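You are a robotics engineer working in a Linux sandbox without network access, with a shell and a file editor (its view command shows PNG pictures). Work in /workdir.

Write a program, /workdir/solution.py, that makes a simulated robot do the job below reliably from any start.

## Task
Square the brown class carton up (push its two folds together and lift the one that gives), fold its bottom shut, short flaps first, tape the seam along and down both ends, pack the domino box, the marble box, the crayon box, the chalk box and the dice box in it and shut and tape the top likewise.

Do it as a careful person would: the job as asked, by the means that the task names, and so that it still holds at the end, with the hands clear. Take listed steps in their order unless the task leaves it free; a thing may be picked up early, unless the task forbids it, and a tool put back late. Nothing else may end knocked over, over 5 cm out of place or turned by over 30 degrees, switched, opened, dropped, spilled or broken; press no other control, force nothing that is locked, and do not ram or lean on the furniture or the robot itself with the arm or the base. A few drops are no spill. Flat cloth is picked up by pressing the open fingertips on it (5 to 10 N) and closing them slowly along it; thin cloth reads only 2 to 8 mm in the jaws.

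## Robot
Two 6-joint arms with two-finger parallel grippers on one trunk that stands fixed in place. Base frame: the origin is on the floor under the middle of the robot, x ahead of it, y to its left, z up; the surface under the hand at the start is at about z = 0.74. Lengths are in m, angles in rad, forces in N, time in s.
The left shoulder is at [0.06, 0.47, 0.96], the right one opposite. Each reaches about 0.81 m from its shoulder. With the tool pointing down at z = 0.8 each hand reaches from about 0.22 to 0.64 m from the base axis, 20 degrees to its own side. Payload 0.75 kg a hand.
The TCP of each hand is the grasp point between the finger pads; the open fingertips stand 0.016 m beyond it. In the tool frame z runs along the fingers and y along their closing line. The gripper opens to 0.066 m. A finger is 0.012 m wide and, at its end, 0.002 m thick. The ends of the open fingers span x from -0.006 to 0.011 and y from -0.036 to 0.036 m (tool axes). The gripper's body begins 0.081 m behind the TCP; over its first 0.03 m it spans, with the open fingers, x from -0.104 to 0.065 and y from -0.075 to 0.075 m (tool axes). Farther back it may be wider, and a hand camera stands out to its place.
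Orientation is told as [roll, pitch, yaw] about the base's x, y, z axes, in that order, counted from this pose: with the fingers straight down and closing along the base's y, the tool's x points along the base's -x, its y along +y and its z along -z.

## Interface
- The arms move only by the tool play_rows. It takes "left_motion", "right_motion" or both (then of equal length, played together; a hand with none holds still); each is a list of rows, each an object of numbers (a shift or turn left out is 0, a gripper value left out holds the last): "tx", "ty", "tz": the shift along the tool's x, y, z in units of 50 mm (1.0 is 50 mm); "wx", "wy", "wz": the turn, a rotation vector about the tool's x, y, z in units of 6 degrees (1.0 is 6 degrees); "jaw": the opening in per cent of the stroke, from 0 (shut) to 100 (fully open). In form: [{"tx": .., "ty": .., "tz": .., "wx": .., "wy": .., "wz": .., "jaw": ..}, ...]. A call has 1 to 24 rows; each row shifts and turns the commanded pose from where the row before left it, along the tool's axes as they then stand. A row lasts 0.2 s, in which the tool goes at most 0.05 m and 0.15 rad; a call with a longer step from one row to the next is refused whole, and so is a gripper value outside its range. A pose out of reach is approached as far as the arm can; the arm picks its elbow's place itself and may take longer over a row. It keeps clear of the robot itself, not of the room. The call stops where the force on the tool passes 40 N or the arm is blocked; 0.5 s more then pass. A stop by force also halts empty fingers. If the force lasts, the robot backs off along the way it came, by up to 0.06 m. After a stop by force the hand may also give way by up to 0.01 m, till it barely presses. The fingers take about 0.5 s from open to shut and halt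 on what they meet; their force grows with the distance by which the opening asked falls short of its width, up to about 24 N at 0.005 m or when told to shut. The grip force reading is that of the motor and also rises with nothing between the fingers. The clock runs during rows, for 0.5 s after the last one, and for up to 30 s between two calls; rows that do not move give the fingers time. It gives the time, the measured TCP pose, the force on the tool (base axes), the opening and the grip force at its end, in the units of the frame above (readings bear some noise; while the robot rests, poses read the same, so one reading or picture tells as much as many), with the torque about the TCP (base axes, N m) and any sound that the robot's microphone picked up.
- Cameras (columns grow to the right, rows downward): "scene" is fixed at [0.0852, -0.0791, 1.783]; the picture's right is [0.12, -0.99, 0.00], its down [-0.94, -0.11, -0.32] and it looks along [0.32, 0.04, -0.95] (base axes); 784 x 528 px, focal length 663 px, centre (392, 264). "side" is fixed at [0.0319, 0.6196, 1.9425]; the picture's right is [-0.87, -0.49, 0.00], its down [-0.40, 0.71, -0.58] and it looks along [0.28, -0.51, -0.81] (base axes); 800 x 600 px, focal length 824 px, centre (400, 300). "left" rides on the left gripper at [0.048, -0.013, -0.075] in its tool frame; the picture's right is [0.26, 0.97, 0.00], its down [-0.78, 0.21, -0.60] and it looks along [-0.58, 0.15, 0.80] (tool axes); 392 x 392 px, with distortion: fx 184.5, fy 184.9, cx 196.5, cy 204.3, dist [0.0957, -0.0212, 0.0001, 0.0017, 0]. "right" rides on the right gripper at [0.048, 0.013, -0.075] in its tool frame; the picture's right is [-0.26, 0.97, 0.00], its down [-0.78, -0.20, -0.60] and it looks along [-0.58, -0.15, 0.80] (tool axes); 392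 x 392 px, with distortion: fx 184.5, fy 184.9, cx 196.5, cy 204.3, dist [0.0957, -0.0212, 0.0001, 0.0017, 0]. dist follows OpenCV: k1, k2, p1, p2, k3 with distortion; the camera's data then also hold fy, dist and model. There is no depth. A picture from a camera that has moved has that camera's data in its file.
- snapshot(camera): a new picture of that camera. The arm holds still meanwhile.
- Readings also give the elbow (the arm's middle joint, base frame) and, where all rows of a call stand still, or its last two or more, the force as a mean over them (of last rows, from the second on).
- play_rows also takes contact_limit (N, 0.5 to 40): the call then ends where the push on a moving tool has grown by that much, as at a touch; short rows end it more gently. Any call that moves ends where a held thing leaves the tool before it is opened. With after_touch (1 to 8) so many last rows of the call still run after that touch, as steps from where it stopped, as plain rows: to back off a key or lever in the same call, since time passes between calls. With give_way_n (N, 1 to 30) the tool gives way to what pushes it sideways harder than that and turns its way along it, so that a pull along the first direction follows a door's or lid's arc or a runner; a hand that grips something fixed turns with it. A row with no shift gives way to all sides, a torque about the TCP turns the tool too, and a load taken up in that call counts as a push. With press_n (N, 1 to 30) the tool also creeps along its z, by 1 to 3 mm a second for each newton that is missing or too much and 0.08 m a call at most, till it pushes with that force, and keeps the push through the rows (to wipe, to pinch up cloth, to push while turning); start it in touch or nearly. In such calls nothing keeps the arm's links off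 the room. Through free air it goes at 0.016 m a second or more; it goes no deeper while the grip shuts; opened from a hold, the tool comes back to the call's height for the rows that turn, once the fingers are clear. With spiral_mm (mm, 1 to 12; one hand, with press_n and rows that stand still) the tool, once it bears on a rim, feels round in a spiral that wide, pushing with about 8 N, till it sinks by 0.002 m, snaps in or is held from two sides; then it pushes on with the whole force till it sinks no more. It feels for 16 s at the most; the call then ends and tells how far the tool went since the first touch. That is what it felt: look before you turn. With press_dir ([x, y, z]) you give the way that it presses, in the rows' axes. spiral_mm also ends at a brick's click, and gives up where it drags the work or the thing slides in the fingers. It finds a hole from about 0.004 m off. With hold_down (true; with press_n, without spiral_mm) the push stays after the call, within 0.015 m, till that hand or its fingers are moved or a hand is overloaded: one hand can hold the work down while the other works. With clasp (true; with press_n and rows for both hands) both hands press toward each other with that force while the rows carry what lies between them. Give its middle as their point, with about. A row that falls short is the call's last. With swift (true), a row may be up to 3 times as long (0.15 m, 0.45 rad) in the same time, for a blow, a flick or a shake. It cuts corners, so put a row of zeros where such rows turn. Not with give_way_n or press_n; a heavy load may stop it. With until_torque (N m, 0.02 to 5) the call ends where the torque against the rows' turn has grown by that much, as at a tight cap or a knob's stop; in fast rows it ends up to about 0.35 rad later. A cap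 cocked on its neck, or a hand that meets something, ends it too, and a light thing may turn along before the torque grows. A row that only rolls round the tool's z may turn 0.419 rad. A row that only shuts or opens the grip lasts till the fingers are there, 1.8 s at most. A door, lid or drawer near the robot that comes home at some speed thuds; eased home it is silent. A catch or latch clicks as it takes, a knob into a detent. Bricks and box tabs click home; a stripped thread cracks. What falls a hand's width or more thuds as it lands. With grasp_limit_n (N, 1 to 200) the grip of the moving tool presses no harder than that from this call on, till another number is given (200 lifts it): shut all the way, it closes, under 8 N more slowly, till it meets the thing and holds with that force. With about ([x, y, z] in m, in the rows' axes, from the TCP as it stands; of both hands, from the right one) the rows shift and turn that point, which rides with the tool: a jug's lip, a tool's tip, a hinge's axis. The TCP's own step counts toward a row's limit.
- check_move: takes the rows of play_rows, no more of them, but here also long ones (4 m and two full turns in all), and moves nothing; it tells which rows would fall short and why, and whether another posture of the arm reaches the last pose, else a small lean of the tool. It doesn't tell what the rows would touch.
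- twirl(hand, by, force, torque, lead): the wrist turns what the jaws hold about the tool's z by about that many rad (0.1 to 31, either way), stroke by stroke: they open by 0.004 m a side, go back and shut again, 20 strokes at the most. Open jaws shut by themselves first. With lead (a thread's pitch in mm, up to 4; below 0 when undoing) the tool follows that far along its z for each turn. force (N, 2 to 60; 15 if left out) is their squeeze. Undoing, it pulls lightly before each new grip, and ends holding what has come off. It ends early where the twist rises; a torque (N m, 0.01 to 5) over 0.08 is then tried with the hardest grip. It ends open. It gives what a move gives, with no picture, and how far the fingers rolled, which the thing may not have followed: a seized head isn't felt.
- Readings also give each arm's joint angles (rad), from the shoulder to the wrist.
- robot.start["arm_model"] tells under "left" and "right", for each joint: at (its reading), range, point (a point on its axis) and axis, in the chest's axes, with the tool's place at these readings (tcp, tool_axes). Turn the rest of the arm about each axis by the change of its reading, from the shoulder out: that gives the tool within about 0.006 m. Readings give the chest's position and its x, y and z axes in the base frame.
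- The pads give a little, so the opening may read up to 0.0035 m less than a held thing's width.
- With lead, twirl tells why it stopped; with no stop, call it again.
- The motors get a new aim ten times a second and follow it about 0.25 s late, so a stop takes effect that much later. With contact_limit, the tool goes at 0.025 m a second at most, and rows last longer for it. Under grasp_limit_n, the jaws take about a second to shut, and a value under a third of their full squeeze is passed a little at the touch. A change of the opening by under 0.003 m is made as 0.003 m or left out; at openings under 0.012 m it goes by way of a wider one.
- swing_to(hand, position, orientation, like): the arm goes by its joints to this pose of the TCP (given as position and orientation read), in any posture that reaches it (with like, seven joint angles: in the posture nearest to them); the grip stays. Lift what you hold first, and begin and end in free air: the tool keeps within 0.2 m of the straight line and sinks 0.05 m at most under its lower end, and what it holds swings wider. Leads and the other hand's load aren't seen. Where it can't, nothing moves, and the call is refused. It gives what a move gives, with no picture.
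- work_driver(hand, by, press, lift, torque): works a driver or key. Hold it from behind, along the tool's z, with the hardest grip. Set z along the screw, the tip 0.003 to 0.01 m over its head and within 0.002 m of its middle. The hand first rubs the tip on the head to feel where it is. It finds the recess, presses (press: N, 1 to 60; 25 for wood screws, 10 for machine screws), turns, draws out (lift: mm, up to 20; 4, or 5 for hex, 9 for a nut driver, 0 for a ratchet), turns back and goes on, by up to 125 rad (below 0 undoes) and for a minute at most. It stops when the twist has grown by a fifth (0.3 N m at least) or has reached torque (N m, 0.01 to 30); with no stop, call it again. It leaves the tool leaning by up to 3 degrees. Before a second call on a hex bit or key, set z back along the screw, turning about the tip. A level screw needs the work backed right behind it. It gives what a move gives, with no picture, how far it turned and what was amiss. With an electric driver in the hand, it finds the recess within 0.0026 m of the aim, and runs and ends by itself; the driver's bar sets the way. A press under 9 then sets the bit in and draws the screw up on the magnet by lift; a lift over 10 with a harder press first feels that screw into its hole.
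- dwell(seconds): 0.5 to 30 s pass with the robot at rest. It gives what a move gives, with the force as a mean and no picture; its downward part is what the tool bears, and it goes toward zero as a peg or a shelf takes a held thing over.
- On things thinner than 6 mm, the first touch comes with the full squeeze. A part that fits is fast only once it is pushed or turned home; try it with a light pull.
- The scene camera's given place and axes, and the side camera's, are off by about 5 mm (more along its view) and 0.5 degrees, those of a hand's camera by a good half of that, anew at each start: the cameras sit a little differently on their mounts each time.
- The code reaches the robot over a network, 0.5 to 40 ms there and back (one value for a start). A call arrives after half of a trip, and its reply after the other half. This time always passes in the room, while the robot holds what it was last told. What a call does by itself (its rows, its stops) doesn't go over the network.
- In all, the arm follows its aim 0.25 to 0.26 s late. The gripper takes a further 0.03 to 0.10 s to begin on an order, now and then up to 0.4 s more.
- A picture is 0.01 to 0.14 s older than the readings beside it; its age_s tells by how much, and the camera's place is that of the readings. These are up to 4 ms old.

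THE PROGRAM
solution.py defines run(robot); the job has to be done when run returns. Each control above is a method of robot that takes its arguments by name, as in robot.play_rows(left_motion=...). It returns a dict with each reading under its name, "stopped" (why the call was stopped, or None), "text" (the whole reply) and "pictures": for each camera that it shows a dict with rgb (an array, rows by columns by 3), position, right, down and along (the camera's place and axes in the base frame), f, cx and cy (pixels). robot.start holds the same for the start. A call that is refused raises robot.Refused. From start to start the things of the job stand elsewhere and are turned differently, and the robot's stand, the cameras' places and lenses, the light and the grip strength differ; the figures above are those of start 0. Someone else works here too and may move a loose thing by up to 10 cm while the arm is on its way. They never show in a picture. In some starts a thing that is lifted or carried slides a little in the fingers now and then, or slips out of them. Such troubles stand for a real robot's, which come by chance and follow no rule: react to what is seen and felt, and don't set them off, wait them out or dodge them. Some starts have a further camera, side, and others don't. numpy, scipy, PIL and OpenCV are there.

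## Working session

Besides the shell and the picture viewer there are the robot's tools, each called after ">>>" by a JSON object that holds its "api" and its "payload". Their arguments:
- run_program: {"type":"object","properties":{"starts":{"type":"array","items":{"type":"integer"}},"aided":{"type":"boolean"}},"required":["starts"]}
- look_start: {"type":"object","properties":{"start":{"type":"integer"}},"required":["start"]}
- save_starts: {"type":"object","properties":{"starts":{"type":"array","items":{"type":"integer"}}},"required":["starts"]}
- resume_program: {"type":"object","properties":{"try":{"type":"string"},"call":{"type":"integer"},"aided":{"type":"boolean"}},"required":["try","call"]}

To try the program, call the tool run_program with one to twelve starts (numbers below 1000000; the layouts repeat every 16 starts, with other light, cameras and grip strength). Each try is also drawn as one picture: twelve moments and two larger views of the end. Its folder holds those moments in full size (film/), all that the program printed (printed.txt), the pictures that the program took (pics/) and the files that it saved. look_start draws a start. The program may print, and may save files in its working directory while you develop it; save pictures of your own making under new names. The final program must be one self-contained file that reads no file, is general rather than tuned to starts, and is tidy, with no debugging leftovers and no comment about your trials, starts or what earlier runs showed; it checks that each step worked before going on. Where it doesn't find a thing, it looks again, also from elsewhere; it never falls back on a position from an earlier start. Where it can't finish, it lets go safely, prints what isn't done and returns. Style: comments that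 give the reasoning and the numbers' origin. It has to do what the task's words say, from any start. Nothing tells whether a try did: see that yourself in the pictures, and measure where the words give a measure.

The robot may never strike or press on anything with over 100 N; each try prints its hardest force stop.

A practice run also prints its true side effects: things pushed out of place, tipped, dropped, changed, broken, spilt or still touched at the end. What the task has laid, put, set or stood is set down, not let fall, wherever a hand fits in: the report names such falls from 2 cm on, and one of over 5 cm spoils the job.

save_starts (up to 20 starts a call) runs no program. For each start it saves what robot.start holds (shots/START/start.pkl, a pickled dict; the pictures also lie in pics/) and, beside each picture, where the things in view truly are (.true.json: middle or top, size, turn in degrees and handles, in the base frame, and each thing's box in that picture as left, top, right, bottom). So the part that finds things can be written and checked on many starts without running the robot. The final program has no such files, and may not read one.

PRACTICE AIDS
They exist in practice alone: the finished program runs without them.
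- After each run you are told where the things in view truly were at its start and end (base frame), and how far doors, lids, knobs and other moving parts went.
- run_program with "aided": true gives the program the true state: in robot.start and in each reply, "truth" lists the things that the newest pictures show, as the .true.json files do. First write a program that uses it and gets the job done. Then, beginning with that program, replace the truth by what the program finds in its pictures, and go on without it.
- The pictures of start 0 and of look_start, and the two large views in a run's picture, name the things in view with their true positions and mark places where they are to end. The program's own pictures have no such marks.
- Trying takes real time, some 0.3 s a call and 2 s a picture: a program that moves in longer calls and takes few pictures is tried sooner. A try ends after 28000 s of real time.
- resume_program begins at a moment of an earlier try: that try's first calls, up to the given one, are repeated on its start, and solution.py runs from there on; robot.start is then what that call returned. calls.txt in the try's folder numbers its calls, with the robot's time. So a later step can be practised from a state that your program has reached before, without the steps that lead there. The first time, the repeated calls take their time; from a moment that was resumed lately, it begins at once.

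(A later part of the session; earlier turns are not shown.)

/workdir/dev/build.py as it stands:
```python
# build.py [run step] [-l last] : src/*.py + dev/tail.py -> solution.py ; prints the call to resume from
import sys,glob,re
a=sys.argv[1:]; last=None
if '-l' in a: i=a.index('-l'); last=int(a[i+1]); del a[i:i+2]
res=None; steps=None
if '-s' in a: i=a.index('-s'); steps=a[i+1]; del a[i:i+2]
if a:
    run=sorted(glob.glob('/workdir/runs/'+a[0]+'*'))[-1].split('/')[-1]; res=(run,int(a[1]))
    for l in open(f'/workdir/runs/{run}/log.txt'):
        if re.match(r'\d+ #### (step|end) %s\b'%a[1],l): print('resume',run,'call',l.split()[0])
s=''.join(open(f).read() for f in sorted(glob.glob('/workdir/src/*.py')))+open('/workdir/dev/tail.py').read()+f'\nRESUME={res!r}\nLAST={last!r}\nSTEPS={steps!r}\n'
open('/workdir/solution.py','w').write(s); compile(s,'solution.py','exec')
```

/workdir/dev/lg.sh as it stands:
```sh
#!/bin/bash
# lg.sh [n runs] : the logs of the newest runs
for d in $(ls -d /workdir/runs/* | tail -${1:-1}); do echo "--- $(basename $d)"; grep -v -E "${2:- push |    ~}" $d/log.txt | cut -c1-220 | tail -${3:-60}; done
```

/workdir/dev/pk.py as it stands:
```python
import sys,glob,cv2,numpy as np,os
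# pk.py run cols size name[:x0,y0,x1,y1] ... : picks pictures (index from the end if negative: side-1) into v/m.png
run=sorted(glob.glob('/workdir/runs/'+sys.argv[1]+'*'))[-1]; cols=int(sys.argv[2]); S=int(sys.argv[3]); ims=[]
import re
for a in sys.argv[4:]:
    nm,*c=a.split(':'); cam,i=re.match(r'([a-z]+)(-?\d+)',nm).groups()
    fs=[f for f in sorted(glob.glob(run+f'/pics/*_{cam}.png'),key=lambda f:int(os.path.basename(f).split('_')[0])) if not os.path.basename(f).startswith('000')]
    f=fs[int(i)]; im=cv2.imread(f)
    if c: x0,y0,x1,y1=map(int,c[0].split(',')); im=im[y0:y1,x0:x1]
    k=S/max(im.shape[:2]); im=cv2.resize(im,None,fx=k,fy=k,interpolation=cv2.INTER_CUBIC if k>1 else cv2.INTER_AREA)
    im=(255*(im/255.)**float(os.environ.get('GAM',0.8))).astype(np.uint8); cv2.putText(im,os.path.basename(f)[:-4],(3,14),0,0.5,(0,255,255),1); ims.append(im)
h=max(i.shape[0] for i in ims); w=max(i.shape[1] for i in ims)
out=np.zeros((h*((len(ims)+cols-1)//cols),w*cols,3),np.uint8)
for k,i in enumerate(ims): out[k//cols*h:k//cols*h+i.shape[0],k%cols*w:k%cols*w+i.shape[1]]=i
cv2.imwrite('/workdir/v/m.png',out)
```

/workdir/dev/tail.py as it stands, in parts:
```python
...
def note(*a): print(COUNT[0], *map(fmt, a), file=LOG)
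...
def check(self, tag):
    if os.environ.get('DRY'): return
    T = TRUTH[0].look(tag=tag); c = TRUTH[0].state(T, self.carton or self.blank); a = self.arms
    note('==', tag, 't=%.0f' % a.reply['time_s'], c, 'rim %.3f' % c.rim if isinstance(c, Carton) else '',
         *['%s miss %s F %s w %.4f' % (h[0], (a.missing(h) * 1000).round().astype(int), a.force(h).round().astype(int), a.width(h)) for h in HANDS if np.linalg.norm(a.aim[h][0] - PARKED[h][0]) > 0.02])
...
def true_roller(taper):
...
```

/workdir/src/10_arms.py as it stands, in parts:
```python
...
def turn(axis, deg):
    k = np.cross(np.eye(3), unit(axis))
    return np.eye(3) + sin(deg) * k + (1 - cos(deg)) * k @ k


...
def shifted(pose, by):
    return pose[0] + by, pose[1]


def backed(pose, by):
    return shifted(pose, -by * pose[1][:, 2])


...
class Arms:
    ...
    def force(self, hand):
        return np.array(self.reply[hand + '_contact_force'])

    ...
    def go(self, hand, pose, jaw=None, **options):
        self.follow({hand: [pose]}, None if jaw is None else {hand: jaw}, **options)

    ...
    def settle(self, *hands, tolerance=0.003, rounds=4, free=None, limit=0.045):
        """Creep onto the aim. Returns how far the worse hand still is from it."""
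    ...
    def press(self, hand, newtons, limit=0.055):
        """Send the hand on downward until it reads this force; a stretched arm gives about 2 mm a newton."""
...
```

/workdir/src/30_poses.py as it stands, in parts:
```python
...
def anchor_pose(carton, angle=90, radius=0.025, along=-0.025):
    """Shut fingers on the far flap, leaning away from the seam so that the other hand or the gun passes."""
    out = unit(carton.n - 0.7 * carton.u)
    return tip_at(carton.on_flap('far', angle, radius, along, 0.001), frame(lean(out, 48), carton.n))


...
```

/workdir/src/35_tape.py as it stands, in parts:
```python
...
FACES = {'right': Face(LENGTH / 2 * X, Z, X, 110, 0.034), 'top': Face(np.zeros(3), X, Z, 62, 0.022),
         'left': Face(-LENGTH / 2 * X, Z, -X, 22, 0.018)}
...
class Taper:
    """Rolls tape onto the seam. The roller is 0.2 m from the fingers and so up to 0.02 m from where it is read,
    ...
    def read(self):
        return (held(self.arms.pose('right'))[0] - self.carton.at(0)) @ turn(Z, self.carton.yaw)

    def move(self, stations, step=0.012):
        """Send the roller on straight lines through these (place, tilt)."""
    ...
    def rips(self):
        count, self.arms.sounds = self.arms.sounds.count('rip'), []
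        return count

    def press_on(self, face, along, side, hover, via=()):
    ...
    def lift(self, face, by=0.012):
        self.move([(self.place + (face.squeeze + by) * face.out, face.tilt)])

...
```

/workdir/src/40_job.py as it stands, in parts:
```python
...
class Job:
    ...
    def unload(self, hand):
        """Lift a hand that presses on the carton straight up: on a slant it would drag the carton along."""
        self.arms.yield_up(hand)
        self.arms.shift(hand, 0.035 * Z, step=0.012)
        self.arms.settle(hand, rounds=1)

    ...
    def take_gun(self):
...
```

View /workdir/v/m.png

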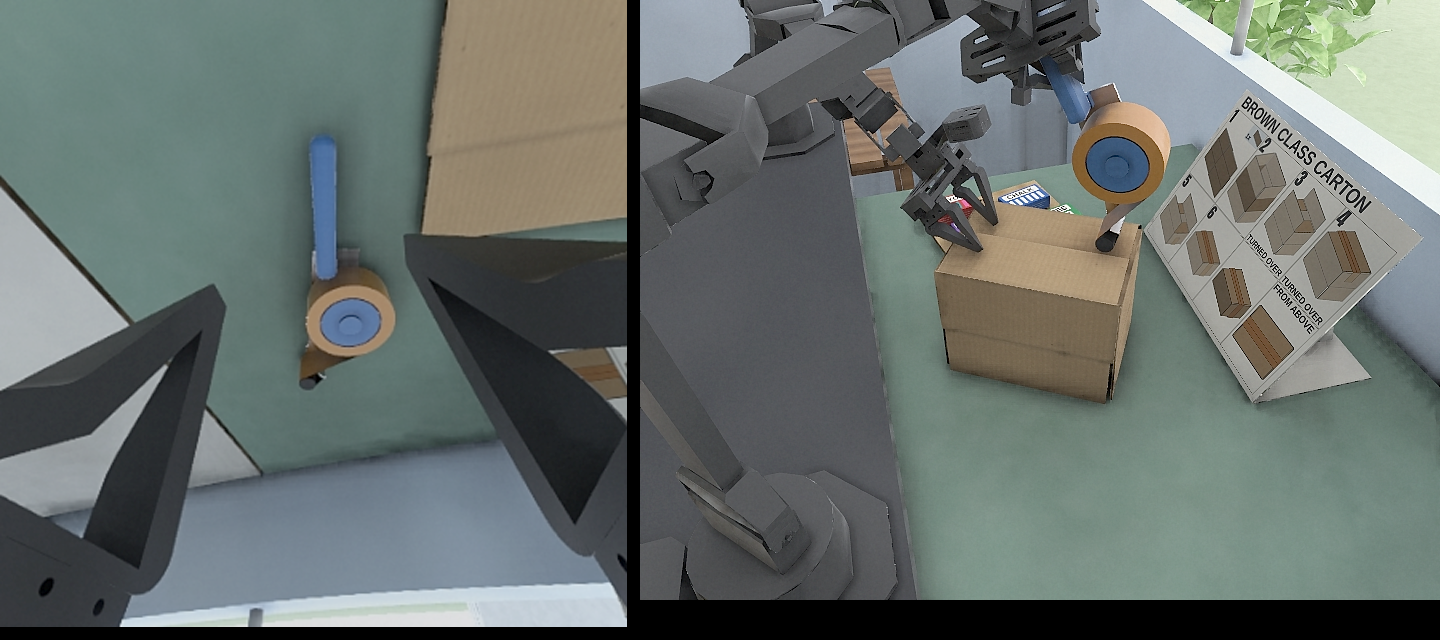

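```bash
cd /workdir; grep -v -E "    ~" runs/079_start12/log.txt | cut -c1-170 | head -120
```

```text
267 #### step 0 <lambda> t=434
275 sag [0.    0.    0.007]
282    top 0.071 [0.073 0.003 0.023] 0.000 False False [0.5 2.8 7.4] 
283   !! heard: rip
284    top 0.079 [ 0.085 -0.001  0.023] 0.000 True False [0.6 1.2 6.5] true [0.085 0.014 0.015] tilt 61
285    top 0.089 [ 0.094 -0.005  0.023] 0.000 False False [-1.7  0.8  5.4] 
286   !! heard: rip
287    top 0.098 [ 0.102 -0.002  0.022] 0.000 True False [-1.7  0.   4.4] true [0.104 0.011 0.014] tilt 60
288    top 0.105 [ 0.109 -0.001  0.023] 0.000 False False [-1.8 -0.4  5.9] 
289    top 0.117 [ 0.125 -0.006  0.017] 0.000 False False [ 1.  -1.7 -2.7] 
290    top 0.129 [ 0.133 -0.01   0.007] 0.000 False True [-0.1 -1.8 -4.9] 
292 == first t=465 C(0.418,-0.164 y-33.5 c90 L90 R90 N88 F90) rim 0.926 l miss [ -3  -1 -17] F [ 1 -3 13] w 0.0655 r miss [3 2 4] F [-3 -2 -6] w 0.0217
293   !! heard: snap
301    on right [ 0.117 -0.004 -0.047] 0 [10.  -0.8 -4. ] true [ 0.135  0.003 -0.069] tilt 95
303    end -0.047 [ 0.117 -0.004 -0.046] 0.000 0 False [ 3.6 -3.2 -6.3] true [ 0.134  0.003 -0.067] tilt 95
305    end -0.042 [ 0.117 -0.001 -0.038] 0.000 0 False [ 2.2 -3.3 -6. ] true [ 0.136  0.004 -0.06 ] tilt 94
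307    end -0.035 [ 0.117 -0.    -0.033] 0.000 0 False [ 2.  -3.7 -6. ] true [ 0.134  0.007 -0.054] tilt 94
309    end -0.031 [ 0.117 -0.    -0.029] 0.000 0 False [ 2.4 -3.3 -7.4] true [ 0.134  0.007 -0.051] tilt 94
310   !! heard: rip
311    end -0.027 [ 0.117 -0.    -0.025] 0.000 1 False [ 3.  -3.3 -5.6] true [ 0.134  0.007 -0.047] tilt 94
313    end -0.022 [ 0.117  0.001 -0.019] 0.000 1 False [ 2.  -2.4 -6.8] true [ 0.135  0.006 -0.04 ] tilt 94
314   !! heard: rip
315    end -0.016 [ 0.117  0.    -0.013] 0.000 2 False [ 0.9 -3.8 -6.7] true [ 0.136  0.007 -0.035] tilt 93
317    end -0.011 [ 0.117  0.001 -0.009] 0.000 2 False [ 1.1 -3.  -5.5] true [ 0.136  0.007 -0.03 ] tilt 93
319    end -0.006 [ 0.117  0.001 -0.004] 0.000 2 False [ 0.7 -3.  -5.8] true [ 0.136  0.007 -0.025] tilt 93
321    end -0.002 [0.117 0.001 0.   ] 0.000 2 False [ 0.8 -4.1 -7. ] true [ 0.136  0.01  -0.021] tilt 93
322   !! heard: rip
323    end 0.003 [0.117 0.    0.005] 0.000 3 False [-1.1 -3.8 -6.2] true [ 0.136  0.007 -0.017] tilt 93
325    end 0.008 [0.117 0.001 0.01 ] 0.000 3 False [-0.1 -3.1 -6.8] true [ 0.134  0.009 -0.011] tilt 94
327    end 0.012 [0.117 0.001 0.014] 0.000 3 False [-0.9 -3.2 -7.1] true [ 0.134  0.009 -0.007] tilt 94
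329    end 0.016 [0.117 0.    0.018] 0.000 3 False [-0.1 -3.8 -6.3] true [ 0.136  0.009 -0.004] tilt 93
330   !! heard: rip
331    end 0.021 [0.114 0.002 0.024] 0.000 4 False [-0.2 -2.6 -4.8] true [0.134 0.007 0.003] tilt 93
333    end 0.026 [0.111 0.002 0.028] 0.000 4 False [ 0.1 -2.  -6.4] true [0.128 0.007 0.008] tilt 95
335    end 0.030 [0.11  0.001 0.032] 0.000 4 False [-1.8 -2.7 -5.4] true [0.128 0.007 0.011] tilt 95
337    end 0.035 [0.086 0.008 0.039] 0.000 4 True [-3.9  0.6 -6.6] true [0.098 0.009 0.019] tilt 99
339 == right end t=490 C(0.417,-0.164 y-33.4 c90 L90 R90 N88 F90) rim 0.926 l miss [ -3  -2 -17] F [-1 -2 12] w 0.0655 r miss [-1  1  1] F [-5  0 -7] w 0.0223
340   !! heard: snap
342   !! heard: rip
346    top 0.107 [0.104 0.001 0.022] 0.000 False False [2.4 1.6 4.7] 
347    top 0.102 [ 0.099 -0.001  0.02 ] 0.000 False False [1.4 1.8 4.8] 
348    top 0.096 [ 0.093 -0.002  0.019] 0.000 False False [1.9 1.9 3.5] 
349   !! heard: rip
350    top 0.088 [ 0.083 -0.001  0.018] 0.000 True False [2.1 1.8 3.4] true [0.097 0.013 0.014] tilt 56
351    top 0.080 [ 0.077 -0.001  0.018] 0.000 False False [3.4 1.7 3.3] 
352    top 0.072 [ 0.067 -0.     0.017] 0.000 False False [2.3 0.8 3.1] 
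353   !! heard: rip
354    top 0.063 [ 0.059 -0.     0.017] 0.000 True False [3.5 2.  2.7] true [0.076 0.011 0.014] tilt 55
355    top 0.055 [ 0.052 -0.     0.017] 0.000 False False [2.8 2.3 2.7] 
356   !! heard: rip
357    top 0.048 [ 0.044 -0.001  0.017] 0.000 True False [2.5 2.  2.8] true [0.058 0.01  0.014] tilt 56
358    top 0.039 [0.035 0.001 0.016] 0.000 False False [1.7 1.6 2.9] 
359    top 0.032 [ 0.028 -0.     0.016] 0.000 False False [2.3 2.3 2.8] 
360   !! heard: rip
361    top 0.024 [ 0.02  -0.     0.016] 0.000 True False [0.9 0.8 2.3] true [0.036 0.007 0.013] tilt 55
371 == anchor t=517 C(0.395,-0.154 y-35.6 c90 L90 R90 N90 F90) rim 0.927 l miss [-1  4 -2] F [ 1  1 14] w 0.0000 r miss [2 1 4] F [ 0  0 -4] w 0.0217
376   !! heard: rip
378    top 0.028 [0.026 0.002 0.022] 0.000 False False [1.5 1.4 4.5] 
379    top 0.023 [ 0.021 -0.001  0.02 ] 0.000 False False [2.4 2.  3.5] 
380    top 0.016 [ 0.011 -0.002  0.02 ] 0.000 False False [1.7 1.4 3.2] 
381    top 0.008 [ 0.004 -0.002  0.02 ] 0.000 False False [0.8 0.8 2.7] 
382   !! heard: rip
383    top -0.000 [-0.004 -0.002  0.02 ] 0.000 True False [-0.1 -0.9  1.6] true [0.033 0.009 0.014] tilt 56
384    top -0.008 [-0.012 -0.002  0.02 ] 0.000 False False [ 0.6 -2.7  0.5] 
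385   !! heard: rip
386    top -0.017 [-0.021 -0.001  0.02 ] 0.000 True False [-0.2 -2.6  0.8] true [0.016 0.011 0.014] tilt 56
387    top -0.025 [-0.028 -0.001  0.02 ] 0.000 False False [-0.8 -2.8  1.6] 
388   !! heard: rip
389    top -0.033 [-0.037 -0.     0.02 ] 0.000 True False [ 0.7 -2.7  0. ] true [-0.     0.01   0.014] tilt 56
390    top -0.041 [-0.044 -0.001  0.02 ] 0.000 False False [ 1.1 -1.   0.4] 
391    top -0.048 [-0.053  0.     0.02 ] 0.000 False False [ 0.6 -2.   0.3] 
392   !! heard: rip
393    top -0.056 [-0.06  0.    0.02] 0.000 True False [ 1.3 -3.2  1.3] true [-0.025  0.01   0.014] tilt 56
394    top -0.065 [-0.069  0.001  0.02 ] 0.000 False False [ 0.8 -2.1  1.5] 
395    top -0.072 [-0.076  0.001  0.02 ] 0.000 False False [-0.7 -1.8  1.5] 
396   !! heard: rip
397    top -0.080 [-0.084  0.     0.02 ] 0.000 True False [ 0.  -1.2  1.6] true [-0.047  0.009  0.014] tilt 56
398    top -0.088 [-0.093  0.     0.02 ] 0.000 False False [ 0.9 -2.3  1.1] 
399   !! heard: rip
400    top -0.097 [-0.101 -0.     0.02 ] 0.000 True False [ 0.6 -2.   1.7] true [-0.065  0.009  0.015] tilt 56
401    top -0.104 [-0.108 -0.     0.02 ] 0.000 False False [ 0.3 -2.2  0.7] 
402    top -0.112 [-0.115 -0.001  0.02 ] 0.000 False False [ 0.6 -2.2  1.7] 
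403   !! heard: rip
404    top -0.119 [-0.123  0.     0.02 ] 0.000 True False [ 0.8 -2.8  2.3] true [-0.088  0.007  0.014] tilt 56
405    top -0.127 [-0.131  0.001  0.02 ] 0.000 False False [ 1.5 -2.1  1.6] 
406   !! heard: rip
407    top -0.135 [-0.139  0.001  0.02 ] 0.000 True False [ 0.3 -2.2  2.2] true [-0.103  0.007  0.014] tilt 55
408    top -0.143 [-0.147 -0.     0.02 ] 0.000 False False [ 0.9 -2.1  2.3] 
409    top -0.151 [-0.156 -0.     0.019] 0.000 False False [ 0.4 -2.8  1.4] 
410    top -0.167 [-0.179 -0.004  0.008] 0.000 False True [ 0.4 -3.8 -5.3] 
418    on left [-0.145  0.002  0.003] 0 [-2.9  4.4 -4.4] true [-0.135  0.003 -0.025] tilt 42
420    end 0.000 [-0.145  0.    -0.002] 0.000 0 False [-2.9  5.1 -4. ] true [-0.135 -0.    -0.03 ] tilt 42
422    end -0.004 [-0.144 -0.001 -0.005] 0.000 0 False [-2.7  4.9 -4. ] true [-0.136 -0.001 -0.034] tilt 43
424    end -0.006 [-0.144 -0.    -0.007] 0.000 0 False [-2.6  3.9 -4.3] true [-0.136 -0.003 -0.036] tilt 43
426    end -0.008 [-0.144  0.    -0.009] 0.000 0 False [-3.1  3.6 -4.4] true [-0.136 -0.001 -0.037] tilt 43
428    end -0.010 [-0.144  0.    -0.011] 0.000 0 False [-3.   3.6 -3.4] true [-0.136 -0.002 -0.04 ] tilt 43
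430    end -0.013 [-0.143  0.    -0.014] 0.000 0 False [-2.7  2.7 -2.7] true [-0.135 -0.003 -0.043] tilt 43
432    end -0.015 [-0.144  0.    -0.016] 0.000 0 False [-2.3  2.3 -2.9] true [-0.134 -0.001 -0.044] tilt 43
434    end -0.017 [-0.144  0.    -0.019] 0.000 0 False [-2.   1.5 -2.6] true [-0.136 -0.001 -0.048] tilt 44
436    end -0.020 [-0.143 -0.001 -0.022] 0.000 0 False [-2.1  1.2 -2.6] true [-0.136 -0.003 -0.051] tilt 43
438    end -0.024 [-0.144  0.    -0.026] 0.000 0 False [-1.5  1.2 -3.3] true [-0.136 -0.001 -0.055] tilt 44
440    end -0.028 [-0.143  0.    -0.03 ] 0.000 0 False [-1.3  0.7 -2.5] true [-0.136 -0.003 -0.059] tilt 43
442    end -0.032 [-0.143  0.    -0.034] 0.000 0 False [-3.1  0.7 -3. ] true [-0.136 -0.003 -0.063] tilt 43
444    end -0.036 [-0.143  0.001 -0.038] 0.000 0 False [-1.7  0.3 -2.7] true [-0.136 -0.001 -0.067] tilt 44
446    end -0.040 [-0.143 -0.    -0.042] 0.000 0 False [-2.2  1.8 -3.1] true [-0.136 -0.002 -0.071] tilt 44
448    end -0.044 [-0.143  0.    -0.046] 0.000 0 False [-1.8  2.4 -2.1] true [-0.136 -0.003 -0.075] tilt 43
450    end -0.047 [-0.143  0.001 -0.049] 0.000 0 False [-2.1  1.5 -2.3] true [-0.136 -0.001 -0.079] tilt 44
452    end -0.050 [-0.143  0.001 -0.051] 0.000 0 False [-2.8  2.4 -1. ] true [-0.136 -0.004 -0.082] tilt 43
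454    end -0.054 [-0.144  0.001 -0.056] 0.000 0 False [-2.4  2.5 -1.6] true [-0.136 -0.005 -0.085] tilt 43
456    end -0.057 [-0.143  0.    -0.058] 0.000 0 False [-3.   1.  -1.9] true [-0.138 -0.01  -0.089] tilt 43
458    end -0.060 [-0.144  0.001 -0.061] 0.000 0 False [-3.9  3.1 -0.8] true [-0.138 -0.013 -0.093] tilt 43
459   !! heard: snap
465    on left [-0.142  0.012 -0.047] 0 [-1.9  5.2 -3.8] true [-0.137 -0.001 -0.079] tilt 43
467    end -0.047 [-0.143  0.012 -0.046] 0.010 0 False [-1.7  3.6 -5.7] true [-0.137 -0.002 -0.076] tilt 43
469    end -0.045 [-0.142  0.012 -0.044] 0.010 0 False [-2.2  2.9 -6.3] true [-0.135 -0.002 -0.072] tilt 43
471    end -0.042 [-0.142  0.011 -0.041] 0.010 0 False [-1.6  2.3 -6.4] true [-0.137 -0.003 -0.071] tilt 43
473    end -0.039 [-0.142  0.01  -0.038] 0.010 0 False [-2.3  2.  -6. ] true [-0.137 -0.003 -0.068] tilt 43
475    end -0.036 [-0.142  0.01  -0.034] 0.010 0 False [-1.7  3.  -6.2] true [-0.137 -0.003 -0.064] tilt 43
477    end -0.032 [-0.142  0.01  -0.03 ] 0.010 0 False [-1.5  2.9 -6.4] true [-0.137 -0.003 -0.06 ] tilt 43
479    end -0.028 [-0.142  0.01  -0.025] 0.010 0 False [-1.8  3.5 -6.4] true [-0.136 -0.003 -0.055] tilt 43
```

```bash
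cd /workdir; grep -E "    ~ r|top |==" runs/080_start12/log.txt | cut -c1-150 | sed -n 12,75p
```

```text
279     ~ r t=457.7 at [ 0.429 -0.155  1.142] miss [ 1 -5  3] rot [ 0 -1  0] bias [0 0 0] F [3 4 0] w 0.0217 q [ 0.8 -0.1  1.6 -0.3  0.8 -0.3]
280     ~ r t=458.7 at [ 0.427 -0.158  1.14 ] miss [ 3 -5 -8] rot [ 0  1 -1] bias [0 0 0] F [2 3 6] w 0.0217 q [ 0.8 -0.1  1.7 -0.3  0.7 -0.3]
281     ~ r t=459.4 at [ 0.424 -0.159  1.139] miss [  2  -6 -12] rot [ 0  2 -1] bias [0 0 0] F [3 4 6] w 0.0217 q [ 0.8 -0.1  1.7 -0.3  0.7 -0.3]
282     ~ r t=460.1 at [ 0.426 -0.161  1.139] miss [  6  -9 -13] rot [-1  1 -1] bias [0 0 0] F [2 5 7] w 0.0217 q [ 0.8 -0.1  1.7 -0.3  0.7 -0.3]
282    top 0.069 [0.07  0.005 0.023] 0.000 False False [1.6 4.7 6.6]
283     ~ r t=460.8 at [ 0.434 -0.171  1.139] miss [  3  -6 -12] rot [-1  1 -1] bias [0 0 0] F [1 2 4] w 0.0217 q [ 0.7 -0.1  1.7 -0.2  0.7 -0.4]
283    top 0.076 [ 0.083 -0.     0.023] 0.000 False False [1.  2.1 4.5]
284     ~ r t=461.5 at [ 0.44  -0.18   1.138] miss [  3  -1 -12] rot [ 0  2 -1] bias [0 0 0] F [-1  1  5] w 0.0217 q [ 0.7 -0.1  1.7 -0.2  0.7 -0.4]
284    top 0.089 [ 0.094 -0.006  0.023] 0.000 True False [-1.4  1.   4.6]
285     ~ r t=462.3 at [ 0.448 -0.183  1.138] miss [  4   0 -11] rot [ 0  2 -1] bias [0 0 0] F [-2 -1  6] w 0.0217 q [ 0.7 -0.1  1.7 -0.2  0.7 -0.4]
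285    top 0.099 [ 0.103 -0.004  0.023] 0.000 False False [-2.2 -0.6  5.5]
286     ~ r t=463.0 at [ 0.455 -0.185  1.138] miss [  5  -1 -12] rot [ 0  2 -1] bias [0 0 0] F [-3 -1  6] w 0.0217 q [ 0.7 -0.1  1.7 -0.2  0.7 -0.5]
286    top 0.106 [ 0.109 -0.002  0.023] 0.000 False False [-2.8 -0.9  6.3]
287     ~ r t=463.7 at [ 0.467 -0.193  1.135] miss [ 0  4 -8] rot [ 1  1 -1] bias [0 0 0] F [ 1  0 -2] w 0.0217 q [ 0.6 -0.1  1.7 -0.1  0.7 -0.5]
287    top 0.117 [ 0.125 -0.005  0.02 ] 0.000 False False [ 0.6  0.1 -2.5]
288     ~ r t=464.4 at [ 0.476 -0.2    1.125] miss [-1  8  2] rot [1 0 0] bias [0 0 0] F [ 0 -2 -5] w 0.0217 q [ 0.6 -0.1  1.7 -0.1  0.7 -0.5]
288    top 0.129 [ 0.134 -0.01   0.009] 0.000 False True [-0.3 -2.3 -5. ]
289     ~ r t=465.7 at [ 0.472 -0.194  1.165] miss [3 2 4] rot [ 0 -1  1] bias [0 0 0] F [-3 -1 -6] w 0.0217 q [ 0.6 -0.   1.5 -0.1  0.8 -0.5]
290 == first t=466 C(0.418,-0.164 y-33.5 c90 L90 R90 N88 F90) rim 0.926 l miss [ -3  -1 -17] F [ 1 -2 13] w 0.0655 r miss [3 2 4] F [-3 -1 -6] w 0.021
291     ~ r t=469.5 at [ 0.636 -0.298  1.07 ] miss [-1  2  4] rot [0 0 0] bias [0 0 0] F [-6 -1 -6] w 0.0217 q [ 0.1  0.8  0.6  0.8  1.5 -0.7]
292     ~ r t=470.2 at [ 0.636 -0.297  1.068] miss [0 3 3] rot [ 0 -1  0] bias [0 0 0] F [-4  0 -5] w 0.0217 q [ 0.1  0.8  0.6  0.8  1.5 -0.7]
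293     ~ r t=471.1 at [ 0.631 -0.29   1.048] miss [-5  4 21] rot [ 1 -2  0] bias [0 0 0] F [ 8  0 -4] w 0.0217 q [ 0.1  0.7  0.7  0.8  1.5 -0.8]
294     ~ r t=471.8 at [ 0.63  -0.289  1.065] miss [-4  4 15] rot [ 0 -1  0] bias [0 0 0] F [-1  0 -6] w 0.0217 q [ 0.1  0.7  0.6  0.8  1.5 -0.7]
295     ~ r t=472.8 at [ 0.622 -0.29   1.061] miss [-8 12 19] rot [1 0 0] bias [0 0 0] F [ 8  0 -2] w 0.0217 q [ 0.1  0.7  0.8  0.8  1.4 -0.8]
296     ~ r t=473.7 at [ 0.612 -0.281  1.065] miss [-9 14 18] rot [1 0 0] bias [0 0 0] F [ 9 -1 -2] w 0.0226 q [ 0.1  0.6  0.8  0.8  1.4 -0.8]
297     ~ r t=474.6 at [ 0.605 -0.277  1.067] miss [-12  19  17] rot [1 1 0] bias [0 0 0] F [11 -2 -3] w 0.0229 q [ 0.1  0.6  0.9  0.8  1.4 -0.8]
298     ~ r t=475.3 at [ 0.6   -0.276  1.067] miss [-15  24  17] rot [2 1 0] bias [0 0 0] F [10 -2 -4] w 0.0232 q [ 0.1  0.5  1.   0.8  1.3 -0.8]
300     ~ r t=476.1 at [ 0.599 -0.273  1.076] miss [-12  23  16] rot [2 2 0] bias [0 0 0] F [ 4 -2 -6] w 0.0229 q [ 0.1  0.5  0.9  0.8  1.4 -0.8]
301     ~ r t=476.8 at [ 0.598 -0.271  1.093] miss [-11  23   7] rot [2 2 0] bias [0 0 0] F [ 1 -2 -6] w 0.0232 q [ 0.1  0.5  0.9  0.7  1.4 -0.8]
302     ~ r t=477.5 at [ 0.598 -0.271  1.104] miss [-10  22   4] rot [2 3 0] bias [0 0 0] F [-1 -4 -6] w 0.0232 q [ 0.1  0.5  0.8  0.7  1.4 -0.7]
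303     ~ r t=478.2 at [ 0.596 -0.271  1.113] miss [-9 22  3] rot [2 3 0] bias [0 0 0] F [-1 -4 -6] w 0.0232 q [ 0.1  0.5  0.8  0.7  1.4 -0.7]
304     ~ r t=479.0 at [ 0.596 -0.271  1.121] miss [-9 22  3] rot [ 2  3 -1] bias [0 0 0] F [-2 -4 -7] w 0.0232 q [ 0.1  0.6  0.8  0.7  1.5 -0.7]
305     ~ r t=479.7 at [ 0.595 -0.27   1.132] miss [-9 21  0] rot [1 3 0] bias [0 0 0] F [-2 -3 -5] w 0.0229 q [ 0.1  0.6  0.7  0.7  1.5 -0.7]
306     ~ r t=480.4 at [ 0.594 -0.267  1.138] miss [-8 17  2] rot [1 2 0] bias [0 0 0] F [-2 -2 -4] w 0.0229 q [ 0.1  0.6  0.7  0.7  1.5 -0.6]
307     ~ r t=481.7 at [ 0.599 -0.261  1.153] miss [-1  3  1] rot [ 0 -1  0] bias [0 0 0] F [-5 -1 -6] w 0.0223 q [ 0.2  0.6  0.6  0.6  1.5 -0.6]
308 == right end t=482 C(0.418,-0.164 y-33.5 c90 L90 R90 N88 F90) rim 0.926 l miss [ -3  -1 -17] F [ 0 -3 12] w 0.0655 r miss [-1  3  1] F [-5 -1 -6] 
309     ~ r t=485.5 at [ 0.451 -0.172  1.153] miss [ 0 -4 11] rot [ 0 -2  1] bias [0 0 0] F [ 3  2 -2] w 0.0217 q [ 0.7 -0.1  1.5 -0.2  0.8 -0.4]
310     ~ r t=486.2 at [ 0.455 -0.177  1.153] miss [ 1  0 11] rot [ 0 -2  1] bias [0 0 0] F [ 0  1 -4] w 0.0217 q [ 0.7 -0.1  1.5 -0.2  0.8 -0.4]
311     ~ r t=486.9 at [ 0.456 -0.176  1.157] miss [3 1 6] rot [ 0 -2  1] bias [0 0 0] F [-2 -2 -6] w 0.0217 q [ 0.7 -0.1  1.5 -0.2  0.8 -0.4]
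312     ~ r t=487.8 at [ 0.458 -0.174  1.152] miss [ 3 -1 -2] rot [-1 -1  1] bias [0 0 0] F [ 0  0 -2] w 0.0217 q [ 0.7 -0.   1.6 -0.2  0.8 -0.4]
313     ~ r t=488.7 at [ 0.457 -0.172  1.143] miss [ 1 -5 -5] rot [0 0 0] bias [0 0 0] F [3 3 4] w 0.0217 q [ 0.7 -0.1  1.6 -0.2  0.7 -0.4]
314     ~ r t=489.5 at [ 0.452 -0.174  1.142] miss [  2  -7 -13] rot [-1  1 -1] bias [0 0 0] F [2 5 7] w 0.0217 q [ 0.7 -0.1  1.7 -0.2  0.7 -0.4]
315     ~ r t=490.2 at [ 0.445 -0.175  1.14 ] miss [  0  -5 -11] rot [ 0  2 -2] bias [0 0 0] F [6 4 4] w 0.0217 q [ 0.7 -0.1  1.7 -0.2  0.7 -0.4]
315    top 0.098 [0.098 0.003 0.025] 0.000 False False [5.5 4.  4.1]
316     ~ r t=490.9 at [ 0.439 -0.172  1.14 ] miss [ -1  -4 -11] rot [ 1  2 -2] bias [0 0 0] F [5 4 5] w 0.0217 q [ 0.7 -0.1  1.7 -0.2  0.7 -0.4]
316    top 0.095 [0.093 0.001 0.025] 0.000 False False [5.3 4.2 4.9]
317     ~ r t=491.6 at [ 0.432 -0.169  1.14 ] miss [ -2  -4 -11] rot [ 1  3 -2] bias [0 0 0] F [5 4 5] w 0.0217 q [ 0.7 -0.1  1.7 -0.3  0.7 -0.4]
317    top 0.089 [0.086 0.001 0.026] 0.000 False False [5.2 4.1 4.6]
318     ~ r t=492.3 at [ 0.425 -0.164  1.14 ] miss [ -1  -4 -11] rot [ 1  2 -2] bias [0 0 0] F [6 4 5] w 0.0217 q [ 0.8 -0.1  1.7 -0.3  0.7 -0.3]
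318    top 0.081 [0.076 0.    0.026] 0.000 False False [5.5 4.4 4.6]
319     ~ r t=493.1 at [ 0.419 -0.161  1.14 ] miss [ -2  -4 -11] rot [ 1  2 -2] bias [0 0 0] F [5 5 5] w 0.0217 q [ 0.8 -0.1  1.7 -0.3  0.7 -0.3]
319    top 0.073 [ 0.07  -0.     0.026] 0.000 False False [5.  5.1 4.7]
320     ~ r t=493.8 at [ 0.412 -0.156  1.14 ] miss [ -2  -4 -11] rot [ 1  3 -2] bias [0 0 0] F [5 5 5] w 0.0217 q [ 0.8 -0.1  1.7 -0.3  0.7 -0.3]
320    top 0.066 [ 0.062 -0.     0.026] 0.000 False False [5.2 5.  4.7]
321     ~ r t=495.1 at [ 0.408 -0.162  1.167] miss [3 2 4] rot [ 0 -1  1] bias [0 0 0] F [-2 -2 -6] w 0.0217 q [ 0.8 -0.1  1.6 -0.3  0.8 -0.3]
322     ~ r t=496.2 at [ 0.453 -0.17   1.16 ] miss [4 2 6] rot [ 0 -2  1] bias [0 0 0] F [-2 -2 -6] w 0.0217 q [ 0.7 -0.   1.5 -0.2  0.8 -0.4]
323     ~ r t=496.9 at [ 0.46  -0.166  1.161] miss [4 1 5] rot [ 0 -1  1] bias [0 0 0] F [-3 -2 -5] w 0.0217 q [ 0.7 -0.   1.5 -0.2  0.8 -0.4]
324     ~ r t=497.9 at [ 0.462 -0.166  1.151] miss [ 3 -1  1] rot [ 0 -1  1] bias [0 0 0] F [ 1  0 -3] w 0.0217 q [ 0.7 -0.   1.5 -0.2  0.8 -0.4]
325     ~ r t=498.8 at [ 0.463 -0.166  1.142] miss [ 1 -3 -5] rot [0 0 0] bias [0 0 0] F [1 2 5] w 0.0217 q [ 0.7 -0.   1.6 -0.2  0.7 -0.4]
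326     ~ r t=499.5 at [ 0.458 -0.166  1.141] miss [  1  -4 -11] rot [ 0  2 -1] bias [0 0 0] F [2 2 7] w 0.0217 q [ 0.7 -0.   1.6 -0.2  0.7 -0.4]
327     ~ r t=500.2 at [ 0.452 -0.165  1.139] miss [-1 -2 -9] rot [ 1  2 -1] bias [0 0 0] F [3 2 6] w 0.0217 q [ 0.7 -0.1  1.6 -0.2  0.7 -0.4]
327    top 0.101 [0.099 0.011 0.024] 0.010 False False [2.8 1.8 6.3]
328     ~ r t=500.9 at [ 0.446 -0.163  1.136] miss [-2 -1 -7] rot [ 1  2 -1] bias [0 0 0] F [2 1 4] w 0.0217 q [ 0.7 -0.1  1.6 -0.3  0.7 -0.4]
328    top 0.096 [0.093 0.009 0.022] 0.010 False False [2.3 0.6 4.2]
```

```bash
cd /workdir; cat >> dev/tail.py <<'E'

def to_anchor(j):
    arms, carton = j.arms, j.carton
    j.unload('left'); anchor = anchor_pose(carton)
    arms.go('left', shifted(backed(anchor, 0.06), -0.05 * carton.u), jaw=0); arms.go('left', shifted(anchor, 0.015 * Z)); arms.settle('left')
    arms.go('left', anchor, step=0.006); arms.press('left', 13); j.check('anchor')

def exp1(j):
    j.take_gun(); t = Taper(j.arms, j.carton); face = FACES['top']
    for k, side in enumerate((0, 0.008, 0.016, -0.008, -0.016, -0.024, -0.032, -0.01)):
        t.press_on(face, (0.1, 0.07)[k % 2], side, 0.035 if k == 0 else 0.015)
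        note('dab', side, t.read(), t.rips(), j.arms.force('right'), true_roller(t)); t.lift(face, 0.02)
    t.press_on(face, 0.1, -0.01, 0.015)
    for k in range(10):
        t.move([(t.place - 0.01 * X, face.tilt)]); note('roll', t.read(), t.rips())
    note(true_roller(t)); to_anchor(j)
    for k in range(13):
        t.move([(t.place - 0.01 * X, face.tilt)]); note('roll', t.read(), t.rips())
    note(true_roller(t)); t.lift(face, 0.02); j.T = dict(place=t.place, tilt=t.tilt, sag=t.sag)

def exp2(j, tilts):
    t = object.__new__(Taper); t.arms, t.carton, t.side, t.level = j.arms, j.carton, 0, 0.005; vars(t).update(j.T); via = [(np.array([-0.17, 0, 0.02]), 35)]
    for tilt, sq in tilts:
        face = replace(FACES['left'], tilt=tilt, squeeze=sq)
        t.press_on(face, -0.02, -0.003, 0.02, via); via = ()
        note('dab', tilt, sq, t.read(), t.rips(), j.arms.force('right') @ turn(Z, j.carton.yaw), true_roller(t))
        for k in range(4): t.move([(t.place + 0.006 * Z, face.tilt)]); note('roll', t.read(), t.rips(), j.arms.force('right') @ turn(Z, j.carton.yaw))
        note(true_roller(t)); t.lift(face, 0.02)
E
python3 dev/build.py 078 8 -s "exp1(j);exp2(j,((22,0.018),(10,0.018),(34,0.026)))"
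```

```text
resume 078_start12 call 267
```

>>> {"api": "resume_program", "payload": {"try": "078_start12", "call": 267, "aided": true}}

```text
start 12: the program ran to its end; ended at 569 s after 149 calls; force stops 0; side effects: class carton back bottom is still touched; class gun is still touched; picture: runs/082_start12/film.png
truly, at the start (base frame, m): domino box middle [0.512, 0.089, 0.767], turned 15.0 degrees; brown class carton inside top [0.352, -0.153, 0.828], turned -101.0 degrees; marble box middle [0.389, 0.036, 0.768], turned 8.0 degrees; crayon box middle [0.355, 0.203, 0.763], turned 10.0 degrees; chalk box middle [0.492, 0.187, 0.762], turned 17.0 degrees; dice box middle [0.375, 0.119, 0.765], turned 14.0 degrees; brown class carton left wall middle [0.402, -0.128, 0.749], turned to 2.0 degrees (shut 90.0, open 0.0); brown class carton left bottom flap middle [0.314, -0.11, 0.749], turned to 0.0 degrees (shut 90.0, open 0.0); brown class carton front bottom flap middle [0.304, -0.144, 0.742], turned to 0.0 degrees (shut 90.0, open 0.0); brown class carton left top flap middle [0.491, -0.145, 0.749], turned to 0.0 degrees (shut 90.0, open 0.0); brown class carton back wall middle [0.363, -0.329, 0.752], turned to 178.0 degrees (shut 90.0, open 0.0); brown class carton front top flap middle [0.488, -0.18, 0.742], turned to 0.0 degrees (shut 90.0, open 0.0); brown class carton back bottom flap middle [0.27, -0.31, 0.752], turned to 0.0 degrees (shut 90.0, open 0.0); brown class carton back top flap middle [0.455, -0.347, 0.752], turned to 0.0 degrees (shut 90.0, open 0.0); brown class carton right wall middle [0.356, -0.363, 0.745], turned to 2.0 degrees (shut 90.0, open 0.0); brown class carton right bottom flap middle [0.267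, -0.346, 0.745], turned to -0.0 degrees (shut 90.0, open 0.0)
truly, at the end (base frame, m): brown class carton middle [0.369, -0.241, 0.876], turned -33.0 degrees; domino box middle [0.512, 0.089, 0.767], turned 15.0 degrees; brown class carton inside top [0.417, -0.169, 0.921], turned -33.0 degrees; marble box middle [0.389, 0.036, 0.768], turned 7.0 degrees; crayon box middle [0.355, 0.203, 0.763], turned 10.0 degrees; chalk box middle [0.492, 0.187, 0.762], turned 17.0 degrees; dice box middle [0.375, 0.119, 0.765], turned 14.0 degrees; brown class carton back bottom flap middle [0.44, -0.132, 0.927], turned to 90.0 degrees (shut 90.0, open 0.0); brown class carton back wall middle [0.463, -0.096, 0.876], turned to 89.7 degrees (shut 90.0, open 0.0); blue tape gun middle [0.217, -0.051, 1.049], turned -40.0 degrees; brown class carton left bottom flap middle [0.351, -0.125, 0.923], turned to 89.7 degrees (shut 90.0, open 0.0); brown class carton front bottom flap middle [0.393, -0.205, 0.927], turned to 89.9 degrees (shut 90.0, open 0.0); brown class carton right bottom flap middle [0.482, -0.212, 0.923], turned to 89.7 degrees (shut 90.0, open 0.0); brown class carton left wall middle [0.314, -0.102, 0.876], turned to 90.3 degrees (shut 90.0, open 0.0); brown class carton right wall middle [0.518, -0.235, 0.876], turned to 90.3 degrees (shut 90.0, open 0.0); brown class carton left top flap middle [0.314, -0.102, 0.786], turned to -0.6 degrees (shut 90.0, open 0.0)
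truly, parts that move: brown class carton left wall turns from 90 (shut) to 0 (open) degrees: 2 at the start, 2 to 90.3 on the way, 90.3 at the end; brown class carton left bottom flap turns from 90 (shut) to 0 (open) degrees: 0 at the start, 0 to 90 on the way, 89.7 at the end; brown class carton front bottom flap turns from 90 (shut) to 0 (open) degrees: 0 at the start, 0 to 90.3 on the way, 89.9 at the end; brown class carton left top flap turns from 90 (shut) to 0 (open) degrees: 0 at the start, -0.7 to 0 on the way, -0.6 at the end; brown class carton back wall turns from 90 (shut) to 0 (open) degrees: 178 at the start, 89.7 to 178 on the way, 89.7 at the end; brown class carton front top flap turns from 90 (shut) to 0 (open) degrees: 0 at the start, -2.2 to 1.6 on the way, 1.6 at the end; brown class carton back bottom flap turns from 90 (shut) to 0 (open) degrees: 0 at the start, 0 to 90.3 on the way, 90 at the end; brown class carton back top flap turns from 90 (shut) to 0 (open) degrees: 0 at the start, 0 to 7.8 on the way, 7.8 at the end
```

```bash
cd /workdir; dev/lg.sh 1 "    ~|heard: rip" 90
```

```text
--- 082_start12
267 #### step 0 <lambda> t=434
282 dab 0 [0.106 0.003 0.022] 1 [1.8 2.5 6.7] true [0.106 0.011 0.014] tilt 60
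288 dab 0.008 [0.077 0.014 0.022] 0 [-0.1  2.4  6.2] true [0.075 0.024 0.014] tilt 62
295 dab 0.016 [0.108 0.025 0.022] 0 [1.3 1.  8.3] true [0.11  0.034 0.015] tilt 61
303 dab -0.008 [ 0.076 -0.006  0.022] 1 [2.4 2.9 5.9] true [0.076 0.005 0.014] tilt 60
310 dab -0.016 [ 0.109 -0.008  0.022] 1 [0.6 1.4 7.3] true [0.11  0.    0.014] tilt 61
317 dab -0.024 [ 0.078 -0.017  0.022] 1 [0.9 2.2 6.8] true [ 0.078 -0.008  0.015] tilt 61
324 dab -0.032 [ 0.109 -0.025  0.022] 0 [0.7 0.7 7.1] true [ 0.11  -0.018  0.014] tilt 61
331 dab -0.010 [ 0.079 -0.002  0.022] 0 [0.6 2.1 6.4] true [0.078 0.008 0.015] tilt 61
338 roll [ 0.106 -0.002  0.021] 1
339 roll [ 0.099 -0.004  0.02 ] 0
340 roll [ 0.088 -0.003  0.019] 1
341 roll [ 0.078 -0.004  0.019] 0
342 roll [ 0.068 -0.004  0.019] 1
343 roll [ 0.057 -0.004  0.019] 0
344 roll [ 0.047 -0.004  0.019] 1
345 roll [ 0.036 -0.004  0.019] 0
346 roll [ 0.027 -0.004  0.019] 1
347 roll [ 0.016 -0.004  0.019] 0
348 true [0.02  0.    0.014] tilt 58
359 == anchor t=524 C(0.415,-0.169 y-33.3 c90 L90 R90 N90 F90) rim 0.927 l miss [-1  4 -1] F [ 0  1 12] w 0.0000 r miss [ 2  0 -9] F [0 1 3] w 0.0217
360 roll [ 0.002 -0.005  0.021] 1
361 roll [-0.008 -0.005  0.021] 1
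362 roll [-0.017 -0.005  0.021] 0
363 roll [-0.025 -0.006  0.021] 1
364 roll [-0.033 -0.007  0.021] 0
365 roll [-0.041 -0.007  0.021] 1
366 roll [-0.052 -0.007  0.021] 0
367 roll [-0.061 -0.007  0.021] 1
368 roll [-0.072 -0.007  0.021] 0
369 roll [-0.082 -0.007  0.021] 1
370 roll [-0.092 -0.007  0.021] 0
371 roll [-0.1   -0.007  0.022] 1
372 roll [-0.112 -0.006  0.022] 0
373 true [-0.111  0.     0.014] tilt 58
374 #### step 1 <lambda> t=534
382 dab 22 0.018 [-0.12  -0.001 -0.016] 0 [-6.326  2.911 -4.   ] true [-0.135 -0.002 -0.047] tilt 31
383 roll [-0.119 -0.002 -0.013] 0 [-4.787  1.289 -5.   ]
384 roll [-0.119 -0.001 -0.008] 0 [-3.297  0.472 -5.3  ]
385 roll [-0.118 -0.001 -0.003] 0 [-3.599  0.752 -5.9  ]
386 roll [-0.119 -0.     0.003] 0 [-3.902  1.032 -5.7  ]
387 true [-0.136 -0.009 -0.029] tilt 32
394   !! heard: snap, rip
396 dab 10 0.018 [-0.125  0.    -0.017] 1 [-7.324  2.976 -6.1  ] true [-0.137 -0.016 -0.051] tilt 20
397 roll [-0.125  0.    -0.014] 0 [-5.866  1.659 -5.1  ]
398 roll [-0.124  0.001 -0.01 ] 0 [-5.93   0.661 -6.7  ]
399 roll [-0.124  0.    -0.004] 0 [-4.285  1.618 -6.7  ]
400 roll [-0.124  0.001  0.001] 1 [-5.708  0.687 -7.5  ]
401 true [-0.136 -0.018 -0.034] tilt 21
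410 dab 34 0.026 [-0.113 -0.001 -0.018] 1 [-6.159  3.021 -3.6  ] true [-0.141 -0.026 -0.046] tilt 45
411 roll [-0.112 -0.001 -0.017] 0 [-4.574  0.234 -6.1  ]
412 roll [-0.11  -0.    -0.013] 0 [-4.658  0.179 -7.4  ]
413 roll [-0.11  -0.    -0.007] 0 [-3.132  0.221 -7.6  ]
414 roll [-0.109  0.     0.001] 0 [-3.487  0.945 -5.6  ]
415 true [-0.14  -0.025 -0.029] tilt 46
416 #### end 2
```

```bash
cd /workdir; ls runs/082_start12/pics | tr '\n' ' ' | sed 's/[0-9]*_[a-z]*.json//g'; python3 dev/pk.py 082 3 480 side-1:250,50,600,400 side-3:250,50,600,400 side-5:250,50,600,400; python3 -c "
import cv2;im=cv2.imread('/workdir/runs/082_start12/film.png');print(im.shape);m=cv2.imread('/workdir/v/m.png');h=im.shape[0];c=im[int(h*0.6):];c=cv2.resize(c,None,fx=m.shape[1]/c.shape[1],fy=m.shape[1]/c.shape[1]);import numpy as np;cv2.imwrite('/workdir/v/m.png',np.vstack([m,c[:,:m.shape[1]]]))"
```

```text
 312_scene.png  328_side.png  334_side.png  341_side.png  349_side.png  357_side.png  364_side.png  371_side.png  378_side.png  396_side.png  407_scene.png  421_side.png  430_side.png  435_side.png  445_side.png  450_side.png  459_side.png  464_side.png (1000, 1280, 3)
```

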